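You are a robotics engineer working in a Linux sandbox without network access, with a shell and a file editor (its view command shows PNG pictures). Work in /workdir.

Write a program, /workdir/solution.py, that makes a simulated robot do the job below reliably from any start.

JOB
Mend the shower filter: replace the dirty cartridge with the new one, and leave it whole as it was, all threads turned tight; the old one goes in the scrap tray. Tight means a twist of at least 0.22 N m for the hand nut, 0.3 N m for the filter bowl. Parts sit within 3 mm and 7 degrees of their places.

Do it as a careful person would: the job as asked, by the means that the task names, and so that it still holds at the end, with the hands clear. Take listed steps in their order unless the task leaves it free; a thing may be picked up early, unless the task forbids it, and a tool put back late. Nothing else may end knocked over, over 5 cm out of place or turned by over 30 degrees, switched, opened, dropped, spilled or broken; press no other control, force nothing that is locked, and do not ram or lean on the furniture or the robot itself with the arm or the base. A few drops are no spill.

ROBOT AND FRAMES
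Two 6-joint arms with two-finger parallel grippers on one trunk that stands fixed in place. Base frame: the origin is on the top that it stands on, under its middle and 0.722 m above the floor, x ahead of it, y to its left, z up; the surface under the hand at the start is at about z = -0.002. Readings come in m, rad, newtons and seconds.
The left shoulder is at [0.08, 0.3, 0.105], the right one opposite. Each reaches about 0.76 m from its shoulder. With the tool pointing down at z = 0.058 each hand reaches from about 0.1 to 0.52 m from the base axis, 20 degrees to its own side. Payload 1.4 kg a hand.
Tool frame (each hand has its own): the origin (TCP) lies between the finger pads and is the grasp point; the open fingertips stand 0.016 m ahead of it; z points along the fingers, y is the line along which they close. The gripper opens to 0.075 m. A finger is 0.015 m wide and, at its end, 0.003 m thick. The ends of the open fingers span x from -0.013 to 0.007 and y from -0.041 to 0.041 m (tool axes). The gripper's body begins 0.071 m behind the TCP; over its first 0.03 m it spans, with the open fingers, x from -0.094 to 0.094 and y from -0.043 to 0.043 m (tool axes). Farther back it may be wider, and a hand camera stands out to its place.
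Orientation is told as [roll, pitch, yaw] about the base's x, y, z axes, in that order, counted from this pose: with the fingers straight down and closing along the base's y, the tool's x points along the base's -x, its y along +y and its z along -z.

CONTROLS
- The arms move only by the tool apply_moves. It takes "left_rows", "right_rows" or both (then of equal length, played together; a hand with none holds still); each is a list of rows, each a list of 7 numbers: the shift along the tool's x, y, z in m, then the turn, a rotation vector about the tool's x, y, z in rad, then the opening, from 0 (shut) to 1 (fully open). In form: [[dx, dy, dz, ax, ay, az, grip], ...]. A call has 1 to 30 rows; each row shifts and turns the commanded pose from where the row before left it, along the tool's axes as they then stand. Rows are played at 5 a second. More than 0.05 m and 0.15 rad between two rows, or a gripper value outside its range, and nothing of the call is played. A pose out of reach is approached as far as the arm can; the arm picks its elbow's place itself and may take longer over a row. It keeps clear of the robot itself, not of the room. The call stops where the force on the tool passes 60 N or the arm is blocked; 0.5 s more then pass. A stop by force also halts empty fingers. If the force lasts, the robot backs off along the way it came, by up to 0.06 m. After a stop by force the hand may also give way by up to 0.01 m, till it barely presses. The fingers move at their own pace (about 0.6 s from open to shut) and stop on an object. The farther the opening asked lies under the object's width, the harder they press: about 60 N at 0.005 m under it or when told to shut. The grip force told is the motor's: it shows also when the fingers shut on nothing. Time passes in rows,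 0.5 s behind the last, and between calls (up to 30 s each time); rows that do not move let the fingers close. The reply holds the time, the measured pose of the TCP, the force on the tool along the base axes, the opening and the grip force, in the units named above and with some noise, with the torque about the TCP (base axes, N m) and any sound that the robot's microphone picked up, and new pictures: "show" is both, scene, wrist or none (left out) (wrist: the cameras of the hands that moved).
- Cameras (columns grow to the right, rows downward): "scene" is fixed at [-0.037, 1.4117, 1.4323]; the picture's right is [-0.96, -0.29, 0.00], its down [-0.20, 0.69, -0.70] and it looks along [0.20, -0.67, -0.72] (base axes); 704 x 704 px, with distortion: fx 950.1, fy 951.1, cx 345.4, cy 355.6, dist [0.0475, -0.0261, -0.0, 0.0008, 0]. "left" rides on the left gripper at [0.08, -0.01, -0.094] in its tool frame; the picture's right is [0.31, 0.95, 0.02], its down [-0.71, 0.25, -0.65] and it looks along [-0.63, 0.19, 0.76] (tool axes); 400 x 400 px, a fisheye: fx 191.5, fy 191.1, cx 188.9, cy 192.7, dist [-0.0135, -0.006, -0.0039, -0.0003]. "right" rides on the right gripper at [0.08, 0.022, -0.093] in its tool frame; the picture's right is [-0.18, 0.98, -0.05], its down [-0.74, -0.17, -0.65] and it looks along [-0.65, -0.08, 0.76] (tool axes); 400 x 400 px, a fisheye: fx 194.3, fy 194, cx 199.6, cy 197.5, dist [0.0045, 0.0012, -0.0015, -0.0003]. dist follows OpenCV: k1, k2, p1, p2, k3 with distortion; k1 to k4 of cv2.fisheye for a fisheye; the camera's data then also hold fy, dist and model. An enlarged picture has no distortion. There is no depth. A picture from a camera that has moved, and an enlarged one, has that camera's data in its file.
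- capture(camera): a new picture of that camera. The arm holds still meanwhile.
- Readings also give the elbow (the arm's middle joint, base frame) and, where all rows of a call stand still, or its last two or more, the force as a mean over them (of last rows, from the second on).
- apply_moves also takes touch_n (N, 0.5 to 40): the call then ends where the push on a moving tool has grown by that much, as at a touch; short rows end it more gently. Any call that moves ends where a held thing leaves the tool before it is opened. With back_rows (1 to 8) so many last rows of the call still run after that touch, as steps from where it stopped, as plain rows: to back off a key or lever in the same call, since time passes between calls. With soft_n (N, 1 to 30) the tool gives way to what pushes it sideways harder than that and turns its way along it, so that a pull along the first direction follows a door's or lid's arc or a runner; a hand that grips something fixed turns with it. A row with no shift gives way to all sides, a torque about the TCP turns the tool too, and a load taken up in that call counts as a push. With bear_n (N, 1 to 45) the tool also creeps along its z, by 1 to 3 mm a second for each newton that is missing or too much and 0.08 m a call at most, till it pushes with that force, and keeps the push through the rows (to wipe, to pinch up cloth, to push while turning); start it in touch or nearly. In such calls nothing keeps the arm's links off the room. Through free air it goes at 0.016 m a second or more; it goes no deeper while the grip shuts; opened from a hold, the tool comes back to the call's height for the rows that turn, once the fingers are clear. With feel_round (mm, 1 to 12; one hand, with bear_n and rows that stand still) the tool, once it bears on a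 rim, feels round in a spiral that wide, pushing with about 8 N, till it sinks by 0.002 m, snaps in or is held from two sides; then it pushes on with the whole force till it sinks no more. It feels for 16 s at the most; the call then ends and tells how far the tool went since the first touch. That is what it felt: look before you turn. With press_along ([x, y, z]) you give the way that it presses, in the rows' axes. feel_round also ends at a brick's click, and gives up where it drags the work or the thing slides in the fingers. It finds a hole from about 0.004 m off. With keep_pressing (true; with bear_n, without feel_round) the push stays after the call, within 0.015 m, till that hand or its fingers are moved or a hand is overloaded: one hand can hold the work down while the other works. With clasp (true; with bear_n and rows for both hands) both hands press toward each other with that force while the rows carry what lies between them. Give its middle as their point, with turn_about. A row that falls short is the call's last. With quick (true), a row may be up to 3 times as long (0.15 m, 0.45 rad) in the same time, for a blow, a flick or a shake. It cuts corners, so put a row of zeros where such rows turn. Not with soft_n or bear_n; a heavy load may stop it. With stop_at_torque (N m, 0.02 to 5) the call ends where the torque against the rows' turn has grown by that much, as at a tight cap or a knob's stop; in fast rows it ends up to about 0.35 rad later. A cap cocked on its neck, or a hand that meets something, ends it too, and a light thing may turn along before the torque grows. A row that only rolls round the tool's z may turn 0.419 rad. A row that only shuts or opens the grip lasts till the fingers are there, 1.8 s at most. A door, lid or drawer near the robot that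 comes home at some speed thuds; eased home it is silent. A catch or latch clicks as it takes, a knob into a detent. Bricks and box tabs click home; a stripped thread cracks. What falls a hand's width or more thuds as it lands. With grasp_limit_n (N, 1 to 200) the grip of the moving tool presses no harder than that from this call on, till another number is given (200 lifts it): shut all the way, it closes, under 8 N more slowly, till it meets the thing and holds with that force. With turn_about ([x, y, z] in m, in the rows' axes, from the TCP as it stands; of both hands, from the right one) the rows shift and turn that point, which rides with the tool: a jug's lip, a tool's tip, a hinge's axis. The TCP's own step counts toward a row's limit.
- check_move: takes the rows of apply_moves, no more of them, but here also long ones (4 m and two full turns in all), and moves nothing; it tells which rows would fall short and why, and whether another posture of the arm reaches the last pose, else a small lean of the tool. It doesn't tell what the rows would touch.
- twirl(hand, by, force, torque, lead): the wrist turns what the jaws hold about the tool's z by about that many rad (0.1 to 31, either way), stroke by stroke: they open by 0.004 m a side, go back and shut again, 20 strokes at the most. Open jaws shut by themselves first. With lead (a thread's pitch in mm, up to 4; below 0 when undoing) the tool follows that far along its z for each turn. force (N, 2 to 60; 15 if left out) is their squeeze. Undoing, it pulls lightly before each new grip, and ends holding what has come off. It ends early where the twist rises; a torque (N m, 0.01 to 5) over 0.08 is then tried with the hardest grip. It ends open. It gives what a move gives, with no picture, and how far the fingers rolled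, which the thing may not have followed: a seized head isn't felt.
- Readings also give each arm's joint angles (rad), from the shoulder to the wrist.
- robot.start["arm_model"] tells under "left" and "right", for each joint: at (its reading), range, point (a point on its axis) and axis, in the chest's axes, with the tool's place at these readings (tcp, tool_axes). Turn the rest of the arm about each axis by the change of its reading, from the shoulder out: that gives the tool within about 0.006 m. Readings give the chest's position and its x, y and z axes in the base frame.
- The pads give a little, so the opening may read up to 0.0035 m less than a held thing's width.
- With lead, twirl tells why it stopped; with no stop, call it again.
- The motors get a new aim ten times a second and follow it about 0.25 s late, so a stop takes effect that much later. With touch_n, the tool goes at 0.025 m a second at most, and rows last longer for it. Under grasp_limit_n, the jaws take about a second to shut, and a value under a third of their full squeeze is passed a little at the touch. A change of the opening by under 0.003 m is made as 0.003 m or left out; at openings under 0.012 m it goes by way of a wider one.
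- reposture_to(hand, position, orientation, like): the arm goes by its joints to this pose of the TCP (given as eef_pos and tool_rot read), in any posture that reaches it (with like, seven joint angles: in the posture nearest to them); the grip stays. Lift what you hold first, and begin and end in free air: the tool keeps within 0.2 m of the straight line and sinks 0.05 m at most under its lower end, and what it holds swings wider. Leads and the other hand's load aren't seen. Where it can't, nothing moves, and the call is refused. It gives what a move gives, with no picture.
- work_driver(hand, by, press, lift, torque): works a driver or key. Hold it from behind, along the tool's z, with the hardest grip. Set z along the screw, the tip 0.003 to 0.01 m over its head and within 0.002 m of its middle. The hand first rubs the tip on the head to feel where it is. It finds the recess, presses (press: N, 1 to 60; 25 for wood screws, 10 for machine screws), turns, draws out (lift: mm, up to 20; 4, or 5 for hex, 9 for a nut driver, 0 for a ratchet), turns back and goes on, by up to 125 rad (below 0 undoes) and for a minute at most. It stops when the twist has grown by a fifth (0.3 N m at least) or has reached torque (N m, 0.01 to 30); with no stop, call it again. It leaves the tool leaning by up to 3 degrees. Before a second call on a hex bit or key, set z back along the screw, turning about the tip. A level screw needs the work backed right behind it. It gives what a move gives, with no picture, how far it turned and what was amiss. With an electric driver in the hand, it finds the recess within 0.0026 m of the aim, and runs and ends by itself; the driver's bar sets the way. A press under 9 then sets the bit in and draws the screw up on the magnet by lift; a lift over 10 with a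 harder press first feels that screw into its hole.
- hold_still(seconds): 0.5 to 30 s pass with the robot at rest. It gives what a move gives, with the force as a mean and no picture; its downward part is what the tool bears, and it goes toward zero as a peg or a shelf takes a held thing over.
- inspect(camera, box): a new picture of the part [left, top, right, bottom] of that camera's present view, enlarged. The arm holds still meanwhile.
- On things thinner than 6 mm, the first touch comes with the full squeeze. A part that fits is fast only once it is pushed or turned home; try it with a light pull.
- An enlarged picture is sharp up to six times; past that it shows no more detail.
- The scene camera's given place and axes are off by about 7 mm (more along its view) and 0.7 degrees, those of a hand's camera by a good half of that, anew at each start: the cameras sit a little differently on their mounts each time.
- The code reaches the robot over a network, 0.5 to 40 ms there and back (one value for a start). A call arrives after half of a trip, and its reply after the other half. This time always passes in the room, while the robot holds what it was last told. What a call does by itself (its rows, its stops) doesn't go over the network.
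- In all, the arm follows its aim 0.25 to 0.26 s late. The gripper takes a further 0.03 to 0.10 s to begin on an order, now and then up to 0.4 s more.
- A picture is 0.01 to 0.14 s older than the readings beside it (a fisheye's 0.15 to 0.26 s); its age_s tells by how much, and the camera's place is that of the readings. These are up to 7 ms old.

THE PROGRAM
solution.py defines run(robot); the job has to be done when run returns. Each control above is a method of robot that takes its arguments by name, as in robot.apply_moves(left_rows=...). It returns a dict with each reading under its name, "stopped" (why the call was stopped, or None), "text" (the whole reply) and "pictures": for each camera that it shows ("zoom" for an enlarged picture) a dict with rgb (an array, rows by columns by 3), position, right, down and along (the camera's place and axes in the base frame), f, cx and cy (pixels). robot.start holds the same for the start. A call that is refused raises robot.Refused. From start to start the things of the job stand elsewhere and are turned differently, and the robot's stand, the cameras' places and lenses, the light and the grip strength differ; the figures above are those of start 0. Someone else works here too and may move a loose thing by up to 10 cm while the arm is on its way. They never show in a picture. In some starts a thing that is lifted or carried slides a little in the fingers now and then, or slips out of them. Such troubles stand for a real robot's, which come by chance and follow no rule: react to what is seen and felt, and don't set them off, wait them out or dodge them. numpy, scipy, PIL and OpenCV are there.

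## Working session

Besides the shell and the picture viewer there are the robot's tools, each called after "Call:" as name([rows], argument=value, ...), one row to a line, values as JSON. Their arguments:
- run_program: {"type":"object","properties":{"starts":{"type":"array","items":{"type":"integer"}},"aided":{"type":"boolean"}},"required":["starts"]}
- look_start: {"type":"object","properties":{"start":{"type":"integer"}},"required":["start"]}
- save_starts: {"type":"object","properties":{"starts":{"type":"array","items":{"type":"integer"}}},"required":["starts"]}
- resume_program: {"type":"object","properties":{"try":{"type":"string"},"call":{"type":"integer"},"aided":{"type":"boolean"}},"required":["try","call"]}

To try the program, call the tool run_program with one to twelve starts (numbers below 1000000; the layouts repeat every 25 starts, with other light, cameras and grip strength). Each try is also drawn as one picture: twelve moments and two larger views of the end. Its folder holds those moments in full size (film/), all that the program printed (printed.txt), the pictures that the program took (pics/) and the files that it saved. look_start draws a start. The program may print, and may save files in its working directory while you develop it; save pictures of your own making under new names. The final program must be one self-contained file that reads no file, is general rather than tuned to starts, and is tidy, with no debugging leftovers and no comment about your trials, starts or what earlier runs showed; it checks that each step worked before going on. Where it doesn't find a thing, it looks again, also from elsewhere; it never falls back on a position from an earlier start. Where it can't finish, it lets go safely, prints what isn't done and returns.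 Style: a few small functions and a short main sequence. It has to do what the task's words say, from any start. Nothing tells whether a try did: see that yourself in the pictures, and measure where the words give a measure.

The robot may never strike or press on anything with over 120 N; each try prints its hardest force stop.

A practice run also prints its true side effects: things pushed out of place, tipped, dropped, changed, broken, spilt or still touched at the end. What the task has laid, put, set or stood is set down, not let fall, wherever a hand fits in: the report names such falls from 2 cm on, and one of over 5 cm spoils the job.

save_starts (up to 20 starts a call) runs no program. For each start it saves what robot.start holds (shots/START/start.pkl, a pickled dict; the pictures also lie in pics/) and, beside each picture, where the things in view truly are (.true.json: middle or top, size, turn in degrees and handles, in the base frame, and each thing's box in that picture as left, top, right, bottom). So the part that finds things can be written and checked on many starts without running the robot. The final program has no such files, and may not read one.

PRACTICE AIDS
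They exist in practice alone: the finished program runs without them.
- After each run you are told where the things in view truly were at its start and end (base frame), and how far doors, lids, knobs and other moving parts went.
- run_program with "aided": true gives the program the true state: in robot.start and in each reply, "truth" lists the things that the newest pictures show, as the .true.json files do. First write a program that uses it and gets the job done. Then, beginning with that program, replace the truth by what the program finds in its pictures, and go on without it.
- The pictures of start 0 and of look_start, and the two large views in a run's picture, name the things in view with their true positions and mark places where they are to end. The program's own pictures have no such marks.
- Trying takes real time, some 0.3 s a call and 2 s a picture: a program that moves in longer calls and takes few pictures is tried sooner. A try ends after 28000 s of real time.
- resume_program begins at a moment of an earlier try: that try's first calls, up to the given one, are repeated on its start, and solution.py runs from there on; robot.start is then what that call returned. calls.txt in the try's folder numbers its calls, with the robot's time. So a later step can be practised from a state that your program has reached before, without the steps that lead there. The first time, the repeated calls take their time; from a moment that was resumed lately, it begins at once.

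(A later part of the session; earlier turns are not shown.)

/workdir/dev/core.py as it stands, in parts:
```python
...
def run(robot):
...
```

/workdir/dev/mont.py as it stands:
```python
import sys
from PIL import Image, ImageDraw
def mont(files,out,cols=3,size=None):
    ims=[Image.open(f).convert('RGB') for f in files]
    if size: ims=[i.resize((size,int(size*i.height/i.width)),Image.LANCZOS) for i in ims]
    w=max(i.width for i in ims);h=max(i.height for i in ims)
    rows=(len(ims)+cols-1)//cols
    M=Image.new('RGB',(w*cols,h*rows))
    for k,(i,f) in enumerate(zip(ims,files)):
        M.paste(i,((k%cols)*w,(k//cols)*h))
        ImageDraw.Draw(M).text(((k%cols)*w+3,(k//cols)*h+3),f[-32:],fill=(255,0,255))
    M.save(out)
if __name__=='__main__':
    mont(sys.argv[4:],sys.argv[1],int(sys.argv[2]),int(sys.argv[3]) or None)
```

View /tmp/m.png

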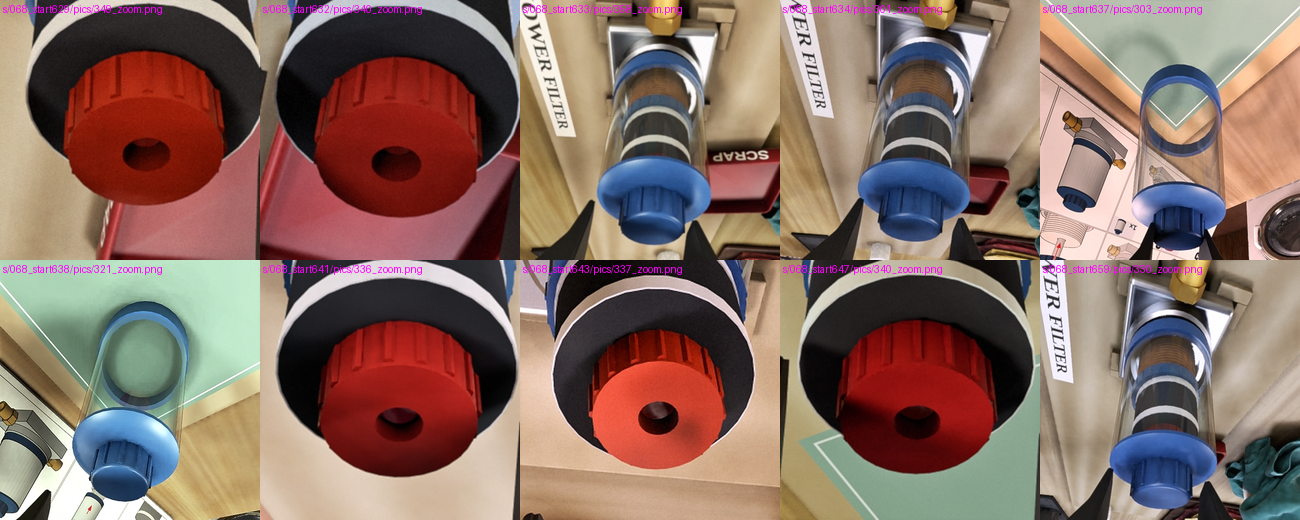

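Call:
run_program(starts=[629,632,633,634,637,638,641,643,647,659])

```text
start 629: the program ran to its end; ended at 2165 s after 1376 calls; force stops 0; side effects: none; picture: runs/069_start629/film.png
truly, at the start (base frame, m): new cartridge middle [0.181, -0.208, 0.017], turned 121.0 degrees; spacer disc middle [0.338, 0.244, 0.075], turned -102.0 degrees; carbon block middle [0.338, 0.244, 0.094], turned -102.0 degrees; filter bowl middle [0.337, 0.244, 0.092], turned -101.0 degrees; dirty cartridge middle [0.337, 0.244, 0.053], turned -102.0 degrees; scrap tray top [0.374, 0.106, 0.007], turned -99.0 degrees; filter head middle [0.337, 0.244, 0.061], turned -101.0 degrees; folded yellow t-shirt middle [0.526, -0.233, 0.029], turned 80.0 degrees; blue dish middle [0.459, -0.412, 0.002], turned 78.0 degrees; folded red t-shirt middle [0.517, -0.224, 0.007], turned 77.0 degrees; linen tray middle [0.52, -0.228, -0.001], turned 79.0 degrees; service board middle [0.321, 0.17, 0.001], turned -101.0 degrees; scrap tray middle [0.374, 0.106, 0.014], turned -99.0 degrees; cedar block middle [0.588, 0.202, 0.003], turned 113.0 degrees; filter leaflet middle [0.622, 0.483, 0.125], turned -101.0 degrees; teal t-shirt middle [0.55, 0.028, 0.025], its own corners (two of the hem, then the upper outer ends) [[0.628, 0.022, -0.006], [0.566, 0.017, -0.006], [0.545, 0.122, -0.006], [0.6, -0.054, -0.006]], the middle of its top edge [0.479, 0.078, -0.001], 20% lying open
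truly, at the end (base frame, m): new cartridge middle [0.335, 0.244, 0.053], turned 96.0 degrees; spacer disc middle [0.335, 0.244, 0.075], turned -132.0 degrees; carbon block middle [0.335, 0.243, 0.094], turned -101.0 degrees; filter bowl middle [0.336, 0.244, 0.092], turned -27.0 degrees; dirty cartridge middle [0.376, 0.105, 0.025], turned -76.0 degrees; scrap tray top [0.374, 0.107, 0.007], turned -99.0 degrees; blue dish middle [0.459, -0.412, 0.002], turned 78.0 degrees; filter head middle [0.336, 0.244, 0.061], turned -102.0 degrees
The filter is mended and the dirty cartridge is in the scrap tray.

start 632: the program ran to its end; ended at 1943 s after 1251 calls; force stops 0; side effects: none; picture: runs/069_start632/film.png
truly, at the start (base frame, m): new cartridge middle [0.208, -0.228, 0.024], turned -79.0 degrees; spacer disc middle [0.333, 0.208, 0.078], turned -104.0 degrees; carbon block middle [0.333, 0.208, 0.097], turned -104.0 degrees; filter bowl middle [0.333, 0.208, 0.096], turned 167.0 degrees; dirty cartridge middle [0.333, 0.208, 0.056], turned -104.0 degrees; scrap tray top [0.33, 0.073, 0.01], turned 75.0 degrees; folded yellow t-shirt middle [0.505, -0.276, 0.036], turned 78.0 degrees; filter head middle [0.333, 0.208, 0.063], turned -104.0 degrees; folded red t-shirt middle [0.495, -0.266, 0.013], turned 75.0 degrees; linen tray middle [0.498, -0.271, 0.0], turned 76.0 degrees; blue dish middle [0.407, -0.427, 0.004], turned 77.0 degrees; service board middle [0.316, 0.135, 0.003], turned -104.0 degrees; scrap tray middle [0.33, 0.073, 0.017], turned 75.0 degrees; cedar block middle [0.562, 0.135, 0.005], turned 131.0 degrees; filter leaflet middle [0.625, 0.433, 0.127], turned -105.0 degrees; teal t-shirt middle [0.538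, -0.016, 0.027], its own corners (two of the hem, then the upper outer ends) [[0.616, -0.025, -0.004], [0.554, -0.028, -0.004], [0.537, 0.078, -0.004], [0.585, -0.099, -0.004]], the middle of its top edge [0.47, 0.037, 0.001], 20% lying open
truly, at the end (base frame, m): new cartridge middle [0.332, 0.208, 0.056], turned 30.0 degrees; spacer disc middle [0.332, 0.208, 0.078], turned -105.0 degrees; carbon block middle [0.332, 0.209, 0.097], turned -99.0 degrees; hand nut middle [0.333, 0.208, 0.118], turned 36.0 degrees; filter bowl middle [0.333, 0.208, 0.095], turned -151.0 degrees; dirty cartridge middle [0.329, 0.073, 0.028], turned -103.0 degrees; scrap tray top [0.329, 0.073, 0.01], turned 75.0 degrees; blue dish middle [0.407, -0.427, 0.004], turned 77.0 degrees; filter head middle [0.333, 0.208, 0.063], turned -105.0 degrees
The filter is mended and the dirty cartridge is in the scrap tray.

start 633: the program ran to its end; ended at 2177 s after 1437 calls; force stops 0; side effects: none; picture: runs/069_start633/film.png
truly, at the start (base frame, m): new cartridge middle [0.243, -0.299, 0.02], turned -102.0 degrees; spacer disc middle [0.346, 0.126, 0.074], turned -104.0 degrees; carbon block middle [0.346, 0.126, 0.093], turned -104.0 degrees; hand nut middle [0.346, 0.126, 0.114], turned -104.0 degrees; filter bowl middle [0.346, 0.126, 0.092], turned 97.0 degrees; dirty cartridge middle [0.346, 0.126, 0.052], turned -104.0 degrees; scrap tray top [0.411, -0.014, 0.006], turned 174.0 degrees; folded yellow t-shirt middle [0.516, -0.359, 0.026], turned 78.0 degrees; folded red t-shirt middle [0.507, -0.349, 0.005], turned 75.0 degrees; linen tray middle [0.51, -0.355, -0.004], turned 76.0 degrees; filter head middle [0.346, 0.126, 0.06],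 turned -104.0 degrees; filter leaflet middle [0.654, 0.346, 0.123], turned -104.0 degrees; blue dish middle [0.414, -0.524, -0.001], turned 72.0 degrees; teal t-shirt middle [0.551, -0.1, 0.023], its own corners (two of the hem, then the upper outer ends) [[0.628, -0.109, -0.008], [0.566, -0.112, -0.008], [0.55, -0.006, -0.008], [0.597, -0.183, -0.008]], the middle of its top edge [0.482, -0.046, -0.003], 20% lying open; service board middle [0.328, 0.052, 0.0], turned -104.0 degrees; scrap tray middle [0.411, -0.014, 0.013], turned 174.0 degrees
truly, at the end (base frame, m): new cartridge middle [0.346, 0.126, 0.052], turned -22.0 degrees; spacer disc middle [0.345, 0.126, 0.074], turned -142.0 degrees; carbon block middle [0.345, 0.125, 0.093], turned -78.0 degrees; hand nut middle [0.346, 0.126, 0.114], turned 105.0 degrees; filter bowl middle [0.346, 0.126, 0.091], turned -3.0 degrees; dirty cartridge middle [0.411, -0.015, 0.024], turned -144.0 degrees; scrap tray top [0.41, -0.014, 0.006], turned 174.0 degrees; blue dish middle [0.414, -0.524, -0.001], turned 72.0 degrees; folded yellow t-shirt middle [0.516, -0.359, 0.026], turned 78.0 degrees; folded red t-shirt middle [0.507, -0.349, 0.005], turned 75.0 degrees; linen tray middle [0.51, -0.355, -0.004], turned 76.0 degrees
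Trying again, as the carbon block sticks on the rod.
The filter is mended and the dirty cartridge is in the scrap tray.

start 634: the program ran to its end; ended at 2293 s after 1446 calls; force stops 0; side effects: none; picture: runs/069_start634/film.png
truly, at the start (base frame, m): new cartridge middle [0.226, -0.206, 0.024], turned -73.0 degrees; spacer disc middle [0.417, 0.242, 0.081], turned -62.0 degrees; carbon block middle [0.419, 0.242, 0.1], turned -53.0 degrees; hand nut middle [0.421, 0.242, 0.122], turned -155.0 degrees; filter bowl middle [0.418, 0.242, 0.099], turned 75.0 degrees; dirty cartridge middle [0.415, 0.243, 0.059], turned -65.0 degrees; scrap tray top [0.366, 0.056, 0.01], turned -3.0 degrees; filter head middle [0.415, 0.243, 0.066], turned -66.0 degrees; blue dish middle [0.437, -0.388, 0.004], turned 88.0 degrees; folded yellow t-shirt middle [0.539, -0.231, 0.031], turned 83.0 degrees; folded red t-shirt middle [0.529, -0.222, 0.01], turned 81.0 degrees; linen tray middle [0.532, -0.227, 0.001], turned 82.0 degrees; service board middle [0.307, 0.138, 0.004], turned -98.0 degrees; cedar block middle [0.515, 0.235, 0.006], turned 102.0 degrees; scrap tray middle [0.366, 0.056, 0.017], turned -3.0 degrees; filter leaflet middle [0.613, 0.482, 0.128], turned -96.0 degrees
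truly, at the end (base frame, m): new cartridge middle [0.423, 0.245, 0.056], turned 129.0 degrees; spacer disc middle [0.423, 0.244, 0.079], turned -57.0 degrees; carbon block middle [0.423, 0.244, 0.098], turned -25.0 degrees; hand nut middle [0.422, 0.244, 0.119], turned -120.0 degrees; filter bowl middle [0.422, 0.244, 0.096], turned 35.0 degrees; dirty cartridge middle [0.365, 0.058, 0.028], turned -114.0 degrees; scrap tray top [0.365, 0.057, 0.01], turned -3.0 degrees; blue dish middle [0.437, -0.388, 0.004], turned 88.0 degrees; filter head middle [0.422, 0.244, 0.064], turned -65.0 degrees
truly, parts that move: brown carton left bottom flap turns from 90 (shut) to 0 (open) degrees: 0 at the start, 0 to 0 on the way, 0 at the end; brown carton front bottom flap turns from 90 (shut) to 0 (open) degrees: 0 at the start, 0 to 0 on the way, 0 at the end
Trying again, as the left arm was stopped in row 9 (left hand): the held thing left the tool.
The filter is mended and the dirty cartridge is in the scrap tray.

start 637: the program ran to its end; ended at 2019 s after 1360 calls; force stops 0; side effects: none; picture: runs/069_start637/film.png
truly, at the start (base frame, m): new cartridge middle [0.304, -0.242, 0.024], turned 19.0 degrees; spacer disc middle [0.338, 0.207, 0.081], turned -97.0 degrees; carbon block middle [0.338, 0.207, 0.101], turned -97.0 degrees; hand nut middle [0.338, 0.207, 0.123], turned 57.0 degrees; filter bowl middle [0.338, 0.207, 0.099], turned -97.0 degrees; dirty cartridge middle [0.338, 0.207, 0.057], turned -97.0 degrees; scrap tray top [0.386, 0.019, 0.009], turned 83.0 degrees; filter head middle [0.338, 0.207, 0.065], turned -97.0 degrees; folded yellow t-shirt middle [0.563, -0.258, 0.029], turned 84.0 degrees; folded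 red t-shirt middle [0.553, -0.25, 0.008], turned 82.0 degrees; linen tray middle [0.557, -0.255, -0.001], turned 83.0 degrees; service board middle [0.328, 0.128, 0.002], turned -97.0 degrees; blue dish middle [0.517, -0.436, 0.002], turned 91.0 degrees; filter leaflet middle [0.619, 0.464, 0.126], turned -97.0 degrees; cedar block middle [0.639, 0.194, 0.011], turned -59.0 degrees; scrap tray middle [0.386, 0.019, 0.017], turned 83.0 degrees
truly, at the end (base frame, m): new cartridge middle [0.338, 0.207, 0.057], turned 59.0 degrees; spacer disc middle [0.338, 0.206, 0.081], turned -132.0 degrees; carbon block middle [0.338, 0.206, 0.101], turned -71.0 degrees; filter bowl middle [0.338, 0.207, 0.099], turned -14.0 degrees; dirty cartridge middle [0.384, 0.02, 0.028], turned -116.0 degrees; scrap tray top [0.386, 0.019, 0.009], turned 83.0 degrees; filter head middle [0.338, 0.207, 0.065], turned -98.0 degrees; blue dish middle [0.517, -0.436, 0.002], turned 91.0 degrees
The filter is mended and the dirty cartridge is in the scrap tray.

start 638: the program ran to its end; ended at 1851 s after 1191 calls; force stops 0; side effects: none; picture: runs/069_start638/film.png
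truly, at the start (base frame, m): new cartridge middle [0.299, -0.003, 0.025], turned -15.0 degrees; spacer disc middle [0.363, 0.274, 0.081], turned -101.0 degrees; carbon block middle [0.363, 0.274, 0.1], turned -101.0 degrees; hand nut middle [0.363, 0.274, 0.124], turned -43.0 degrees; filter bowl middle [0.363, 0.274, 0.099], turned -10.0 degrees; dirty cartridge middle [0.363, 0.274, 0.058], turned -101.0 degrees; scrap tray top [0.391, 0.125, 0.011], turned -83.0 degrees; blue dish middle [0.492, -0.365, 0.004], turned 80.0 degrees; folded red t-shirt middle [0.549, -0.19, 0.016], turned 79.0 degrees; folded yellow t-shirt middle [0.571, -0.194, 0.04], turned 83.0 degrees; linen tray middle [0.554, -0.198, 0.001], turned 80.0 degrees; filter head middle [0.363, 0.274, 0.066], turned -100.0 degrees; teal t-shirt middle [0.58, 0.059, 0.027], its own corners (two of the hem, then the upper outer ends) [[0.658, 0.054, -0.004], [0.596, 0.048, -0.004], [0.574, 0.152, -0.004], [0.631, -0.022, -0.004]], the middle of its top edge [0.509, 0.108, 0.001], 20% lying open; service board middle [0.349, 0.198, 0.004], turned -100.0 degrees; scrap tray middle [0.391, 0.125, 0.017], turned -83.0 degrees
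truly, at the end (base frame, m): new cartridge middle [0.363, 0.273, 0.058], turned 25.0 degrees; spacer disc middle [0.363, 0.274, 0.081], turned -140.0 degrees; carbon block middle [0.363, 0.273, 0.1], turned -106.0 degrees; filter bowl middle [0.363, 0.274, 0.098], turned -132.0 degrees; dirty cartridge middle [0.394, 0.126, 0.029], turned -103.0 degrees; scrap tray top [0.391, 0.125, 0.011], turned -83.0 degrees; filter head middle [0.363, 0.274, 0.066], turned -101.0 degrees; blue dish middle [0.492, -0.365, 0.004], turned 80.0 degrees; service board middle [0.349, 0.198, 0.004], turned -101.0 degrees
Trying again, as the left arm was stopped in row 5 (left hand): the held thing left the tool.
The filter is mended and the dirty cartridge is in the scrap tray.

start 641: the program ran to its end; ended at 1991 s after 1341 calls; force stops 0; side effects: none; picture: runs/069_start641/film.png
truly, at the start (base frame, m): new cartridge middle [0.205, -0.382, 0.024], turned -18.0 degrees; spacer disc middle [0.317, 0.031, 0.077], turned -101.0 degrees; carbon block middle [0.317, 0.031, 0.096], turned -101.0 degrees; hand nut middle [0.317, 0.031, 0.116], turned -101.0 degrees; filter bowl middle [0.317, 0.031, 0.094], turned -6.0 degrees; dirty cartridge middle [0.317, 0.031, 0.055], turned -101.0 degrees; scrap tray top [0.259, -0.272, 0.01], turned -120.0 degrees; scrap tray middle [0.259, -0.272, 0.017], turned -120.0 degrees; teal t-shirt middle [0.534, -0.182, 0.027], its own corners (two of the hem, then the upper outer ends) [[0.612, -0.188, -0.003], [0.55, -0.193, -0.004], [0.528, -0.089, -0.004], [0.584, -0.263, -0.004]], the middle of its top edge [0.462, -0.132, 0.001], 20% lying open; folded yellow t-shirt middle [0.512, -0.443, 0.032],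 turned 80.0 degrees; folded red t-shirt middle [0.503, -0.434, 0.01], turned 78.0 degrees; linen tray middle [0.506, -0.439, 0.001], turned 79.0 degrees; filter leaflet middle [0.624, 0.271, 0.128], turned -97.0 degrees; filter head middle [0.317, 0.031, 0.063], turned -101.0 degrees; service board middle [0.304, -0.042, 0.004], turned -101.0 degrees; cedar block middle [0.531, 0.012, 0.006], turned 74.0 degrees
truly, at the end (base frame, m): new cartridge middle [0.317, 0.032, 0.055], turned 18.0 degrees; spacer disc middle [0.317, 0.031, 0.077], turned -110.0 degrees; carbon block middle [0.318, 0.031, 0.096], turned -125.0 degrees; hand nut middle [0.317, 0.031, 0.116], turned -135.0 degrees; filter bowl middle [0.317, 0.031, 0.094], turned -110.0 degrees; dirty cartridge middle [0.258, -0.274, 0.028], turned -79.0 degrees; scrap tray top [0.258, -0.272, 0.01], turned -120.0 degrees; scrap tray middle [0.258, -0.272, 0.017], turned -120.0 degrees; blue dish middle [0.464, -0.611, 0.003], turned 79.0 degrees; folded yellow t-shirt middle [0.512, -0.443, 0.032], turned 80.0 degrees; folded red t-shirt middle [0.503, -0.434, 0.01], turned 78.0 degrees; linen tray middle [0.506, -0.439, 0.001], turned 79.0 degrees
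truly, parts that move: brown carton left wall turns from 90 (shut) to 0 (open) degrees: 2 at the start, 2 to 2 on the way, 2 at the end; brown carton back wall turns from 90 (shut) to 0 (open) degrees: 178 at the start, 178 to 178 on the way, 178 at the end; brown carton right wall turns from 90 (shut) to 0 (open) degrees: 2 at the start, 2 to 2 on the way, 2 at the end; brown carton back bottom flap turns from 90 (shut) to 0 (open) degrees: 0 at the start, 0 to 0 on the way, 0 at the end
Trying again, as the left arm was stopped in row 5 (left hand): the held thing left the tool.
Trying again, as the carbon block sticks on the rod.
The filter is mended and the dirty cartridge is in the scrap tray.

start 643: the program ran to its end; ended at 1874 s after 1228 calls; force stops 0; side effects: none; picture: runs/069_start643/film.png
truly, at the start (base frame, m): 
truly, at the end (base frame, m): new cartridge middle [0.338, -0.127, 0.054], turned 59.0 degrees; spacer disc middle [0.337, -0.127, 0.076], turned -82.0 degrees; carbon block middle [0.338, -0.127, 0.096], turned -81.0 degrees; filter bowl middle [0.338, -0.127, 0.094], turned -75.0 degrees; dirty cartridge middle [0.389, -0.394, 0.026], turned -129.0 degrees; scrap tray top [0.391, -0.395, 0.008], turned 19.0 degrees; scrap tray middle [0.391, -0.395, 0.014], turned 19.0 degrees; service board middle [0.349, -0.202, 0.001], turned -82.0 degrees
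The filter is mended and the dirty cartridge is in the scrap tray.

start 647: the program ran to its end; ended at 1928 s after 1259 calls; force stops 0; side effects: none; picture: runs/069_start647/film.png
truly, at the start (base frame, m): 
truly, at the end (base frame, m): new cartridge middle [0.28, 0.181, 0.054], turned -166.0 degrees; spacer disc middle [0.281, 0.182, 0.076], turned -116.0 degrees; carbon block middle [0.281, 0.182, 0.095], turned -42.0 degrees; hand nut middle [0.281, 0.181, 0.116], turned -48.0 degrees; filter bowl middle [0.281, 0.181, 0.093], turned -119.0 degrees; dirty cartridge middle [0.353, 0.05, 0.026], turned -58.0 degrees; scrap tray top [0.355, 0.05, 0.008], turned -175.0 degrees; filter leaflet middle [0.513, 0.465, 0.125], turned -89.0 degrees; filter head middle [0.281, 0.181, 0.061], turned -91.0 degrees; blue dish middle [0.508, -0.425, 0.001], turned 87.0 degrees
The filter is mended and the dirty cartridge is in the scrap tray.

start 659: the program ran to its end; ended at 2020 s after 1315 calls; force stops 0; side effects: none; picture: runs/069_start659/film.png
truly, at the start (base frame, m): new cartridge middle [0.227, -0.202, 0.024], turned -72.0 degrees; spacer disc middle [0.343, 0.219, 0.084], turned -88.0 degrees; carbon block middle [0.34, 0.22, 0.103], turned -82.0 degrees; filter bowl middle [0.341, 0.22, 0.102], turned 61.0 degrees; dirty cartridge middle [0.347, 0.219, 0.062], turned -88.0 degrees; scrap tray top [0.367, 0.062, 0.01], turned -3.0 degrees; filter head middle [0.346, 0.22, 0.07], turned -96.0 degrees; blue dish middle [0.437, -0.388, 0.004], turned 88.0 degrees; folded yellow t-shirt middle [0.539, -0.231, 0.031], turned 83.0 degrees; cedar block middle [0.515, 0.235, 0.006], turned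 102.0 degrees; folded red t-shirt middle [0.529, -0.222, 0.01], turned 81.0 degrees; linen tray middle [0.532, -0.227, 0.001], turned 82.0 degrees; service board middle [0.309, 0.149, 0.004], turned -98.0 degrees; scrap tray middle [0.367, 0.062, 0.017], turned -3.0 degrees; filter leaflet middle [0.613, 0.482, 0.128], turned -96.0 degrees; teal t-shirt middle [0.548, 0.03, 0.027], its own corners (two of the hem, then the upper outer ends) [[0.626, 0.029, -0.003], [0.564, 0.02, -0.004], [0.537, 0.124, -0.004], [0.602, -0.048, -0.004]], the middle of its top edge [0.474, 0.077, 0.001], 20% lying open
truly, at the end (base frame, m): new cartridge middle [0.319, 0.224, 0.056], turned 31.0 degrees; spacer disc middle [0.319, 0.223, 0.079], turned -88.0 degrees; carbon block middle [0.319, 0.223, 0.098], turned -15.0 degrees; filter bowl middle [0.319, 0.224, 0.096], turned -138.0 degrees; dirty cartridge middle [0.367, 0.063, 0.028], turned -110.0 degrees; scrap tray top [0.367, 0.063, 0.01], turned -3.0 degrees; blue dish middle [0.437, -0.388, 0.004], turned 88.0 degrees; filter head middle [0.319, 0.224, 0.064], turned -99.0 degrees
The filter is mended and the dirty cartridge is in the scrap tray.
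```

```bash
cd /workdir; for d in runs/066_start* runs/069_start*; do cmp -s solution.py $d/solution.py || echo "DIFFERS $d"; done; cmp solution.py dev/final_v9.py && echo same; cat runs/066_start*/printed.txt runs/069_start*/printed.txt | sed -E 's/the (left|right) arm was stopped in row [0-9]+ \((left|right) hand\): //' | sort | uniq -c; grep -l "left the tool" runs/066_start*/printed.txt runs/069_start*/printed.txt | wc -l; fs=""; for d in runs/066_start* runs/069_start*; do f=$(ls $d/pics/ 2>/dev/null | grep png | sort -n | tail -1); [ -n "$f" ] && fs="$fs $d/pics/$f"; done; echo $fs | wc -w; python3 dev/mont.py /tmp/ends.png 6 280 $fs; grep -n "#" solution.py | grep -v -- "-----" | cut -c1-150
```

```text
same
     22 The filter is mended and the dirty cartridge is in the scrap tray.
      3 Trying again, as the carbon block sticks on the rod.
      1 Trying again, as the fingers missed the hand nut.
      7 Trying again, as the held thing left the tool.
5
22
19:PINCH = np.array([-0.001, 0.0, 0.011])  # where the pads hold a part, in the tool's frame
147:    TRAIL = np.array([4, 8, 9, 7, 5, 5]) * 1e-3     # how far a moving joint trails its command
148:    STIFFNESS = np.array([80, 80, 80, 10, 10, 10])  # N m for each radian between command and joint
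149:    PLAY = np.array([3, 0, 0, 0, 1.3, 0.6]) * 1e-3  # half the free play that gravity leaves
150:    # The errors: 6 joint zeros, 6 sags per metre of lever, the camera's shift and spin, the base's shift.
349:    level: float = 0.0    # the height of its place above the filter's seat
350:    pinch: float = 0.009  # how far below its top it is held
351:    weight: float = 0.2   # N
352:    pitch: float = 0.0    # of its thread
353:    twist: float = 0.0    # the reading in N m, friction included, at which it is surely tight
441:    due = (shown | (not view.fisheye)) & ~view.hides(points)  # an enlargement has to show all of the thing
475:# The edges of an open finger that stand against the background, in the tool's frame, in mm.
537:# Bearing toward the other arm, reach, height, lean, swing and roll of the views from above the work.
580:SEAT = 0.032       # the height of the cartridge's seat above the board
581:COLLAR = 0.009     # the height of the bowl's thread above that seat
582:ROD_LEDGE = 0.072  # the height above that seat at which the rod's thread begins
584:REACH = 0.46       # how far from its base an arm works with the fingers down
585:# Points on the outside of an open hand, in the tool's frame: rings round body and wrist, then fingers and camera.
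603:        self.worker = self.found_at = None  # the arm that works on the filter, and how that stood at first
686:FOUND = 0.4  # the share of its outline that shows where a thing truly is
791:        doubtful = part is not bench.bowl and bench.off_board(best.at(0.5)) > 0.01  # small, and among clutter
906:    most = 1.3 if norm(grasp[:3, 3]) > 0.08 else 0.7  # over a tall part the hand may lean farther
1132:        arm.move(*spiral, *reversed(spiral))  # one way alone would roll the part round
```

View /tmp/ends.png

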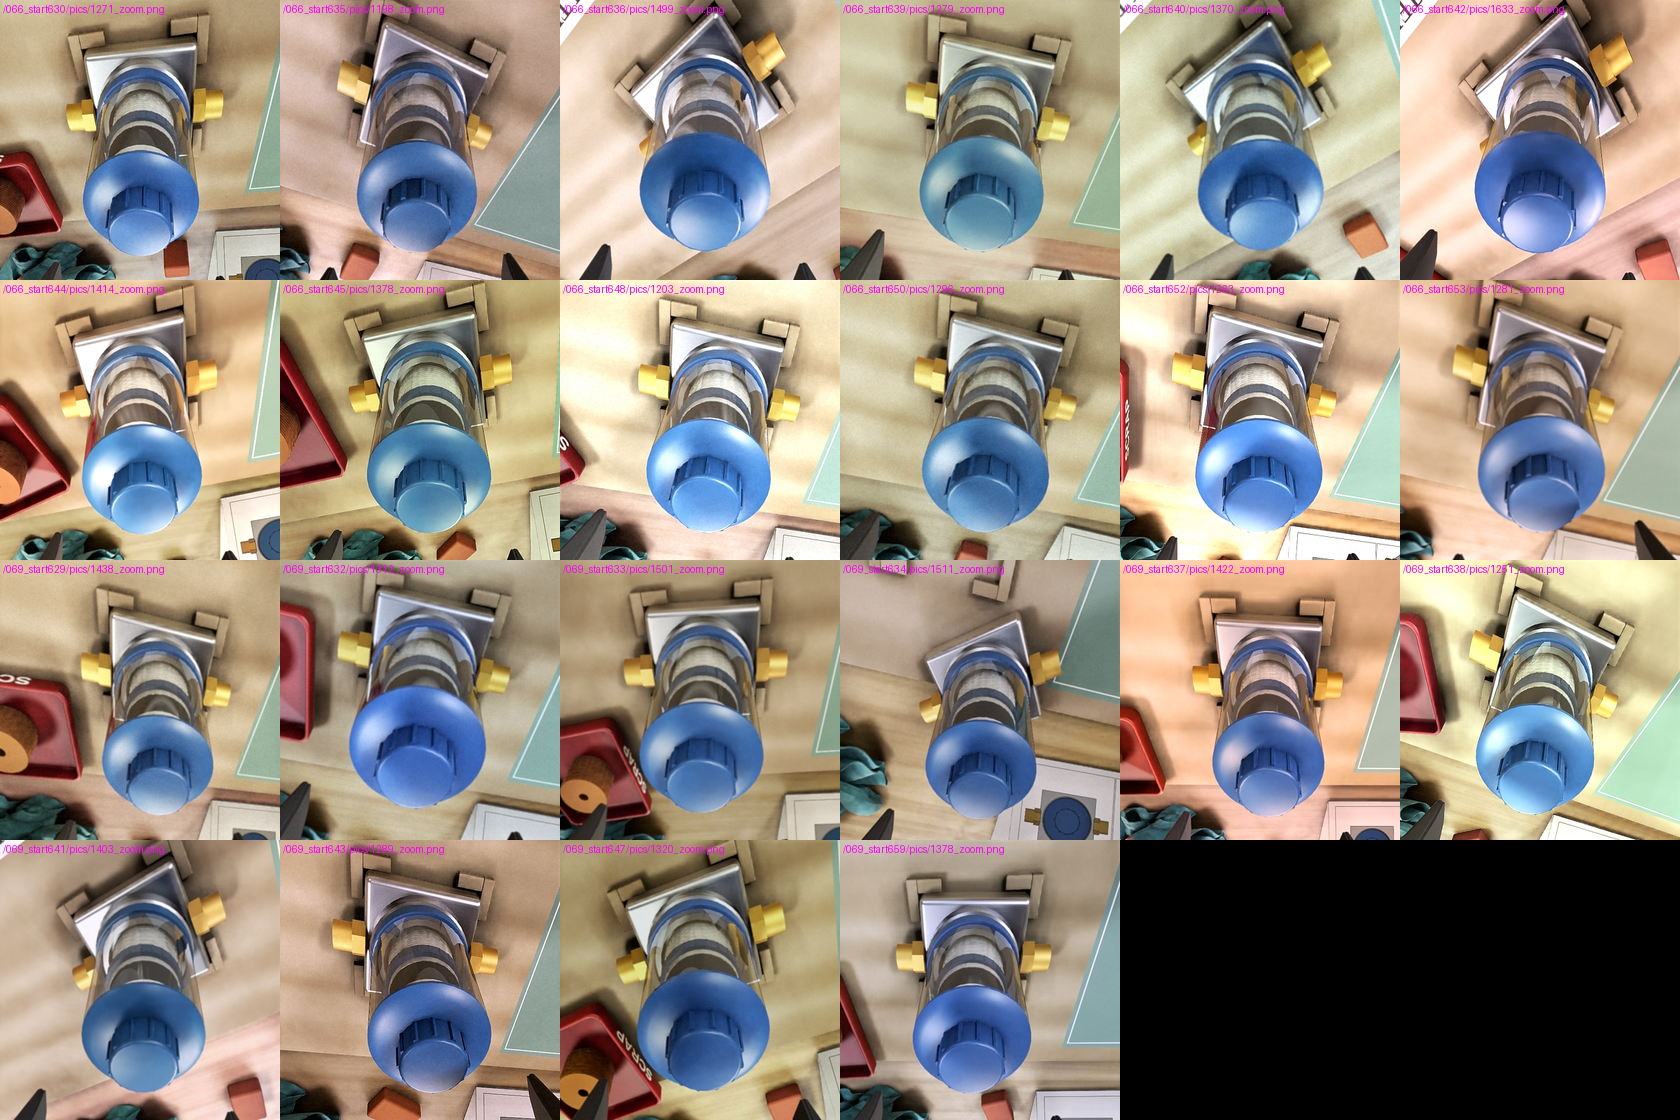

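```bash
cd /workdir; python3 - <<'E'
import glob,os,subprocess,numpy as np
from PIL import Image
out=[]
for d in ['066_start630','066_start639','066_start648','066_start652','069_start629','069_start637','069_start638','069_start643','069_start659']:
    fs=sorted(glob.glob(f'runs/{d}/pics/*_zoom.png'),key=lambda f:int(os.path.basename(f).split('_')[0]))
    for f in fs[::-1]:
        a=np.asarray(Image.open(f).convert('RGB')).astype(int); n=len(a); c=a[n//3:2*n//3,n//3:2*n//3]
        if ((c[...,0]>1.6*c[...,1])&(c[...,0]>1.6*c[...,2])).mean()>0.5:
            out.append(f); print(f,'of',os.path.basename(fs[-1])); break
subprocess.run(['python3','dev/mont.py','/tmp/nuts.png','5','280',*out])
E
```

```text
runs/066_start630/pics/1102_zoom.png of 1271_zoom.png
runs/066_start639/pics/1144_zoom.png of 1279_zoom.png
runs/066_start648/pics/1088_zoom.png of 1203_zoom.png
runs/066_start652/pics/1132_zoom.png of 1263_zoom.png
runs/069_start629/pics/1305_zoom.png of 1438_zoom.png
runs/069_start637/pics/1290_zoom.png of 1422_zoom.png
runs/069_start638/pics/1117_zoom.png of 1251_zoom.png
runs/069_start643/pics/1158_zoom.png of 1289_zoom.png
runs/069_start659/pics/1244_zoom.png of 1378_zoom.png
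```

View /tmp/nuts.png

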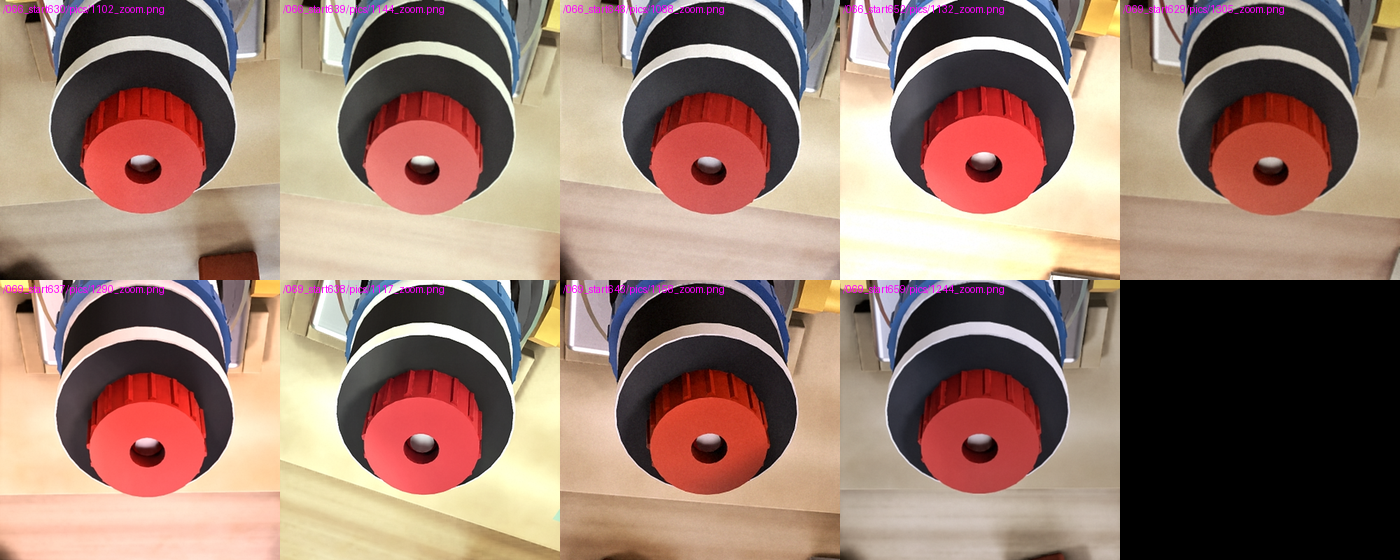

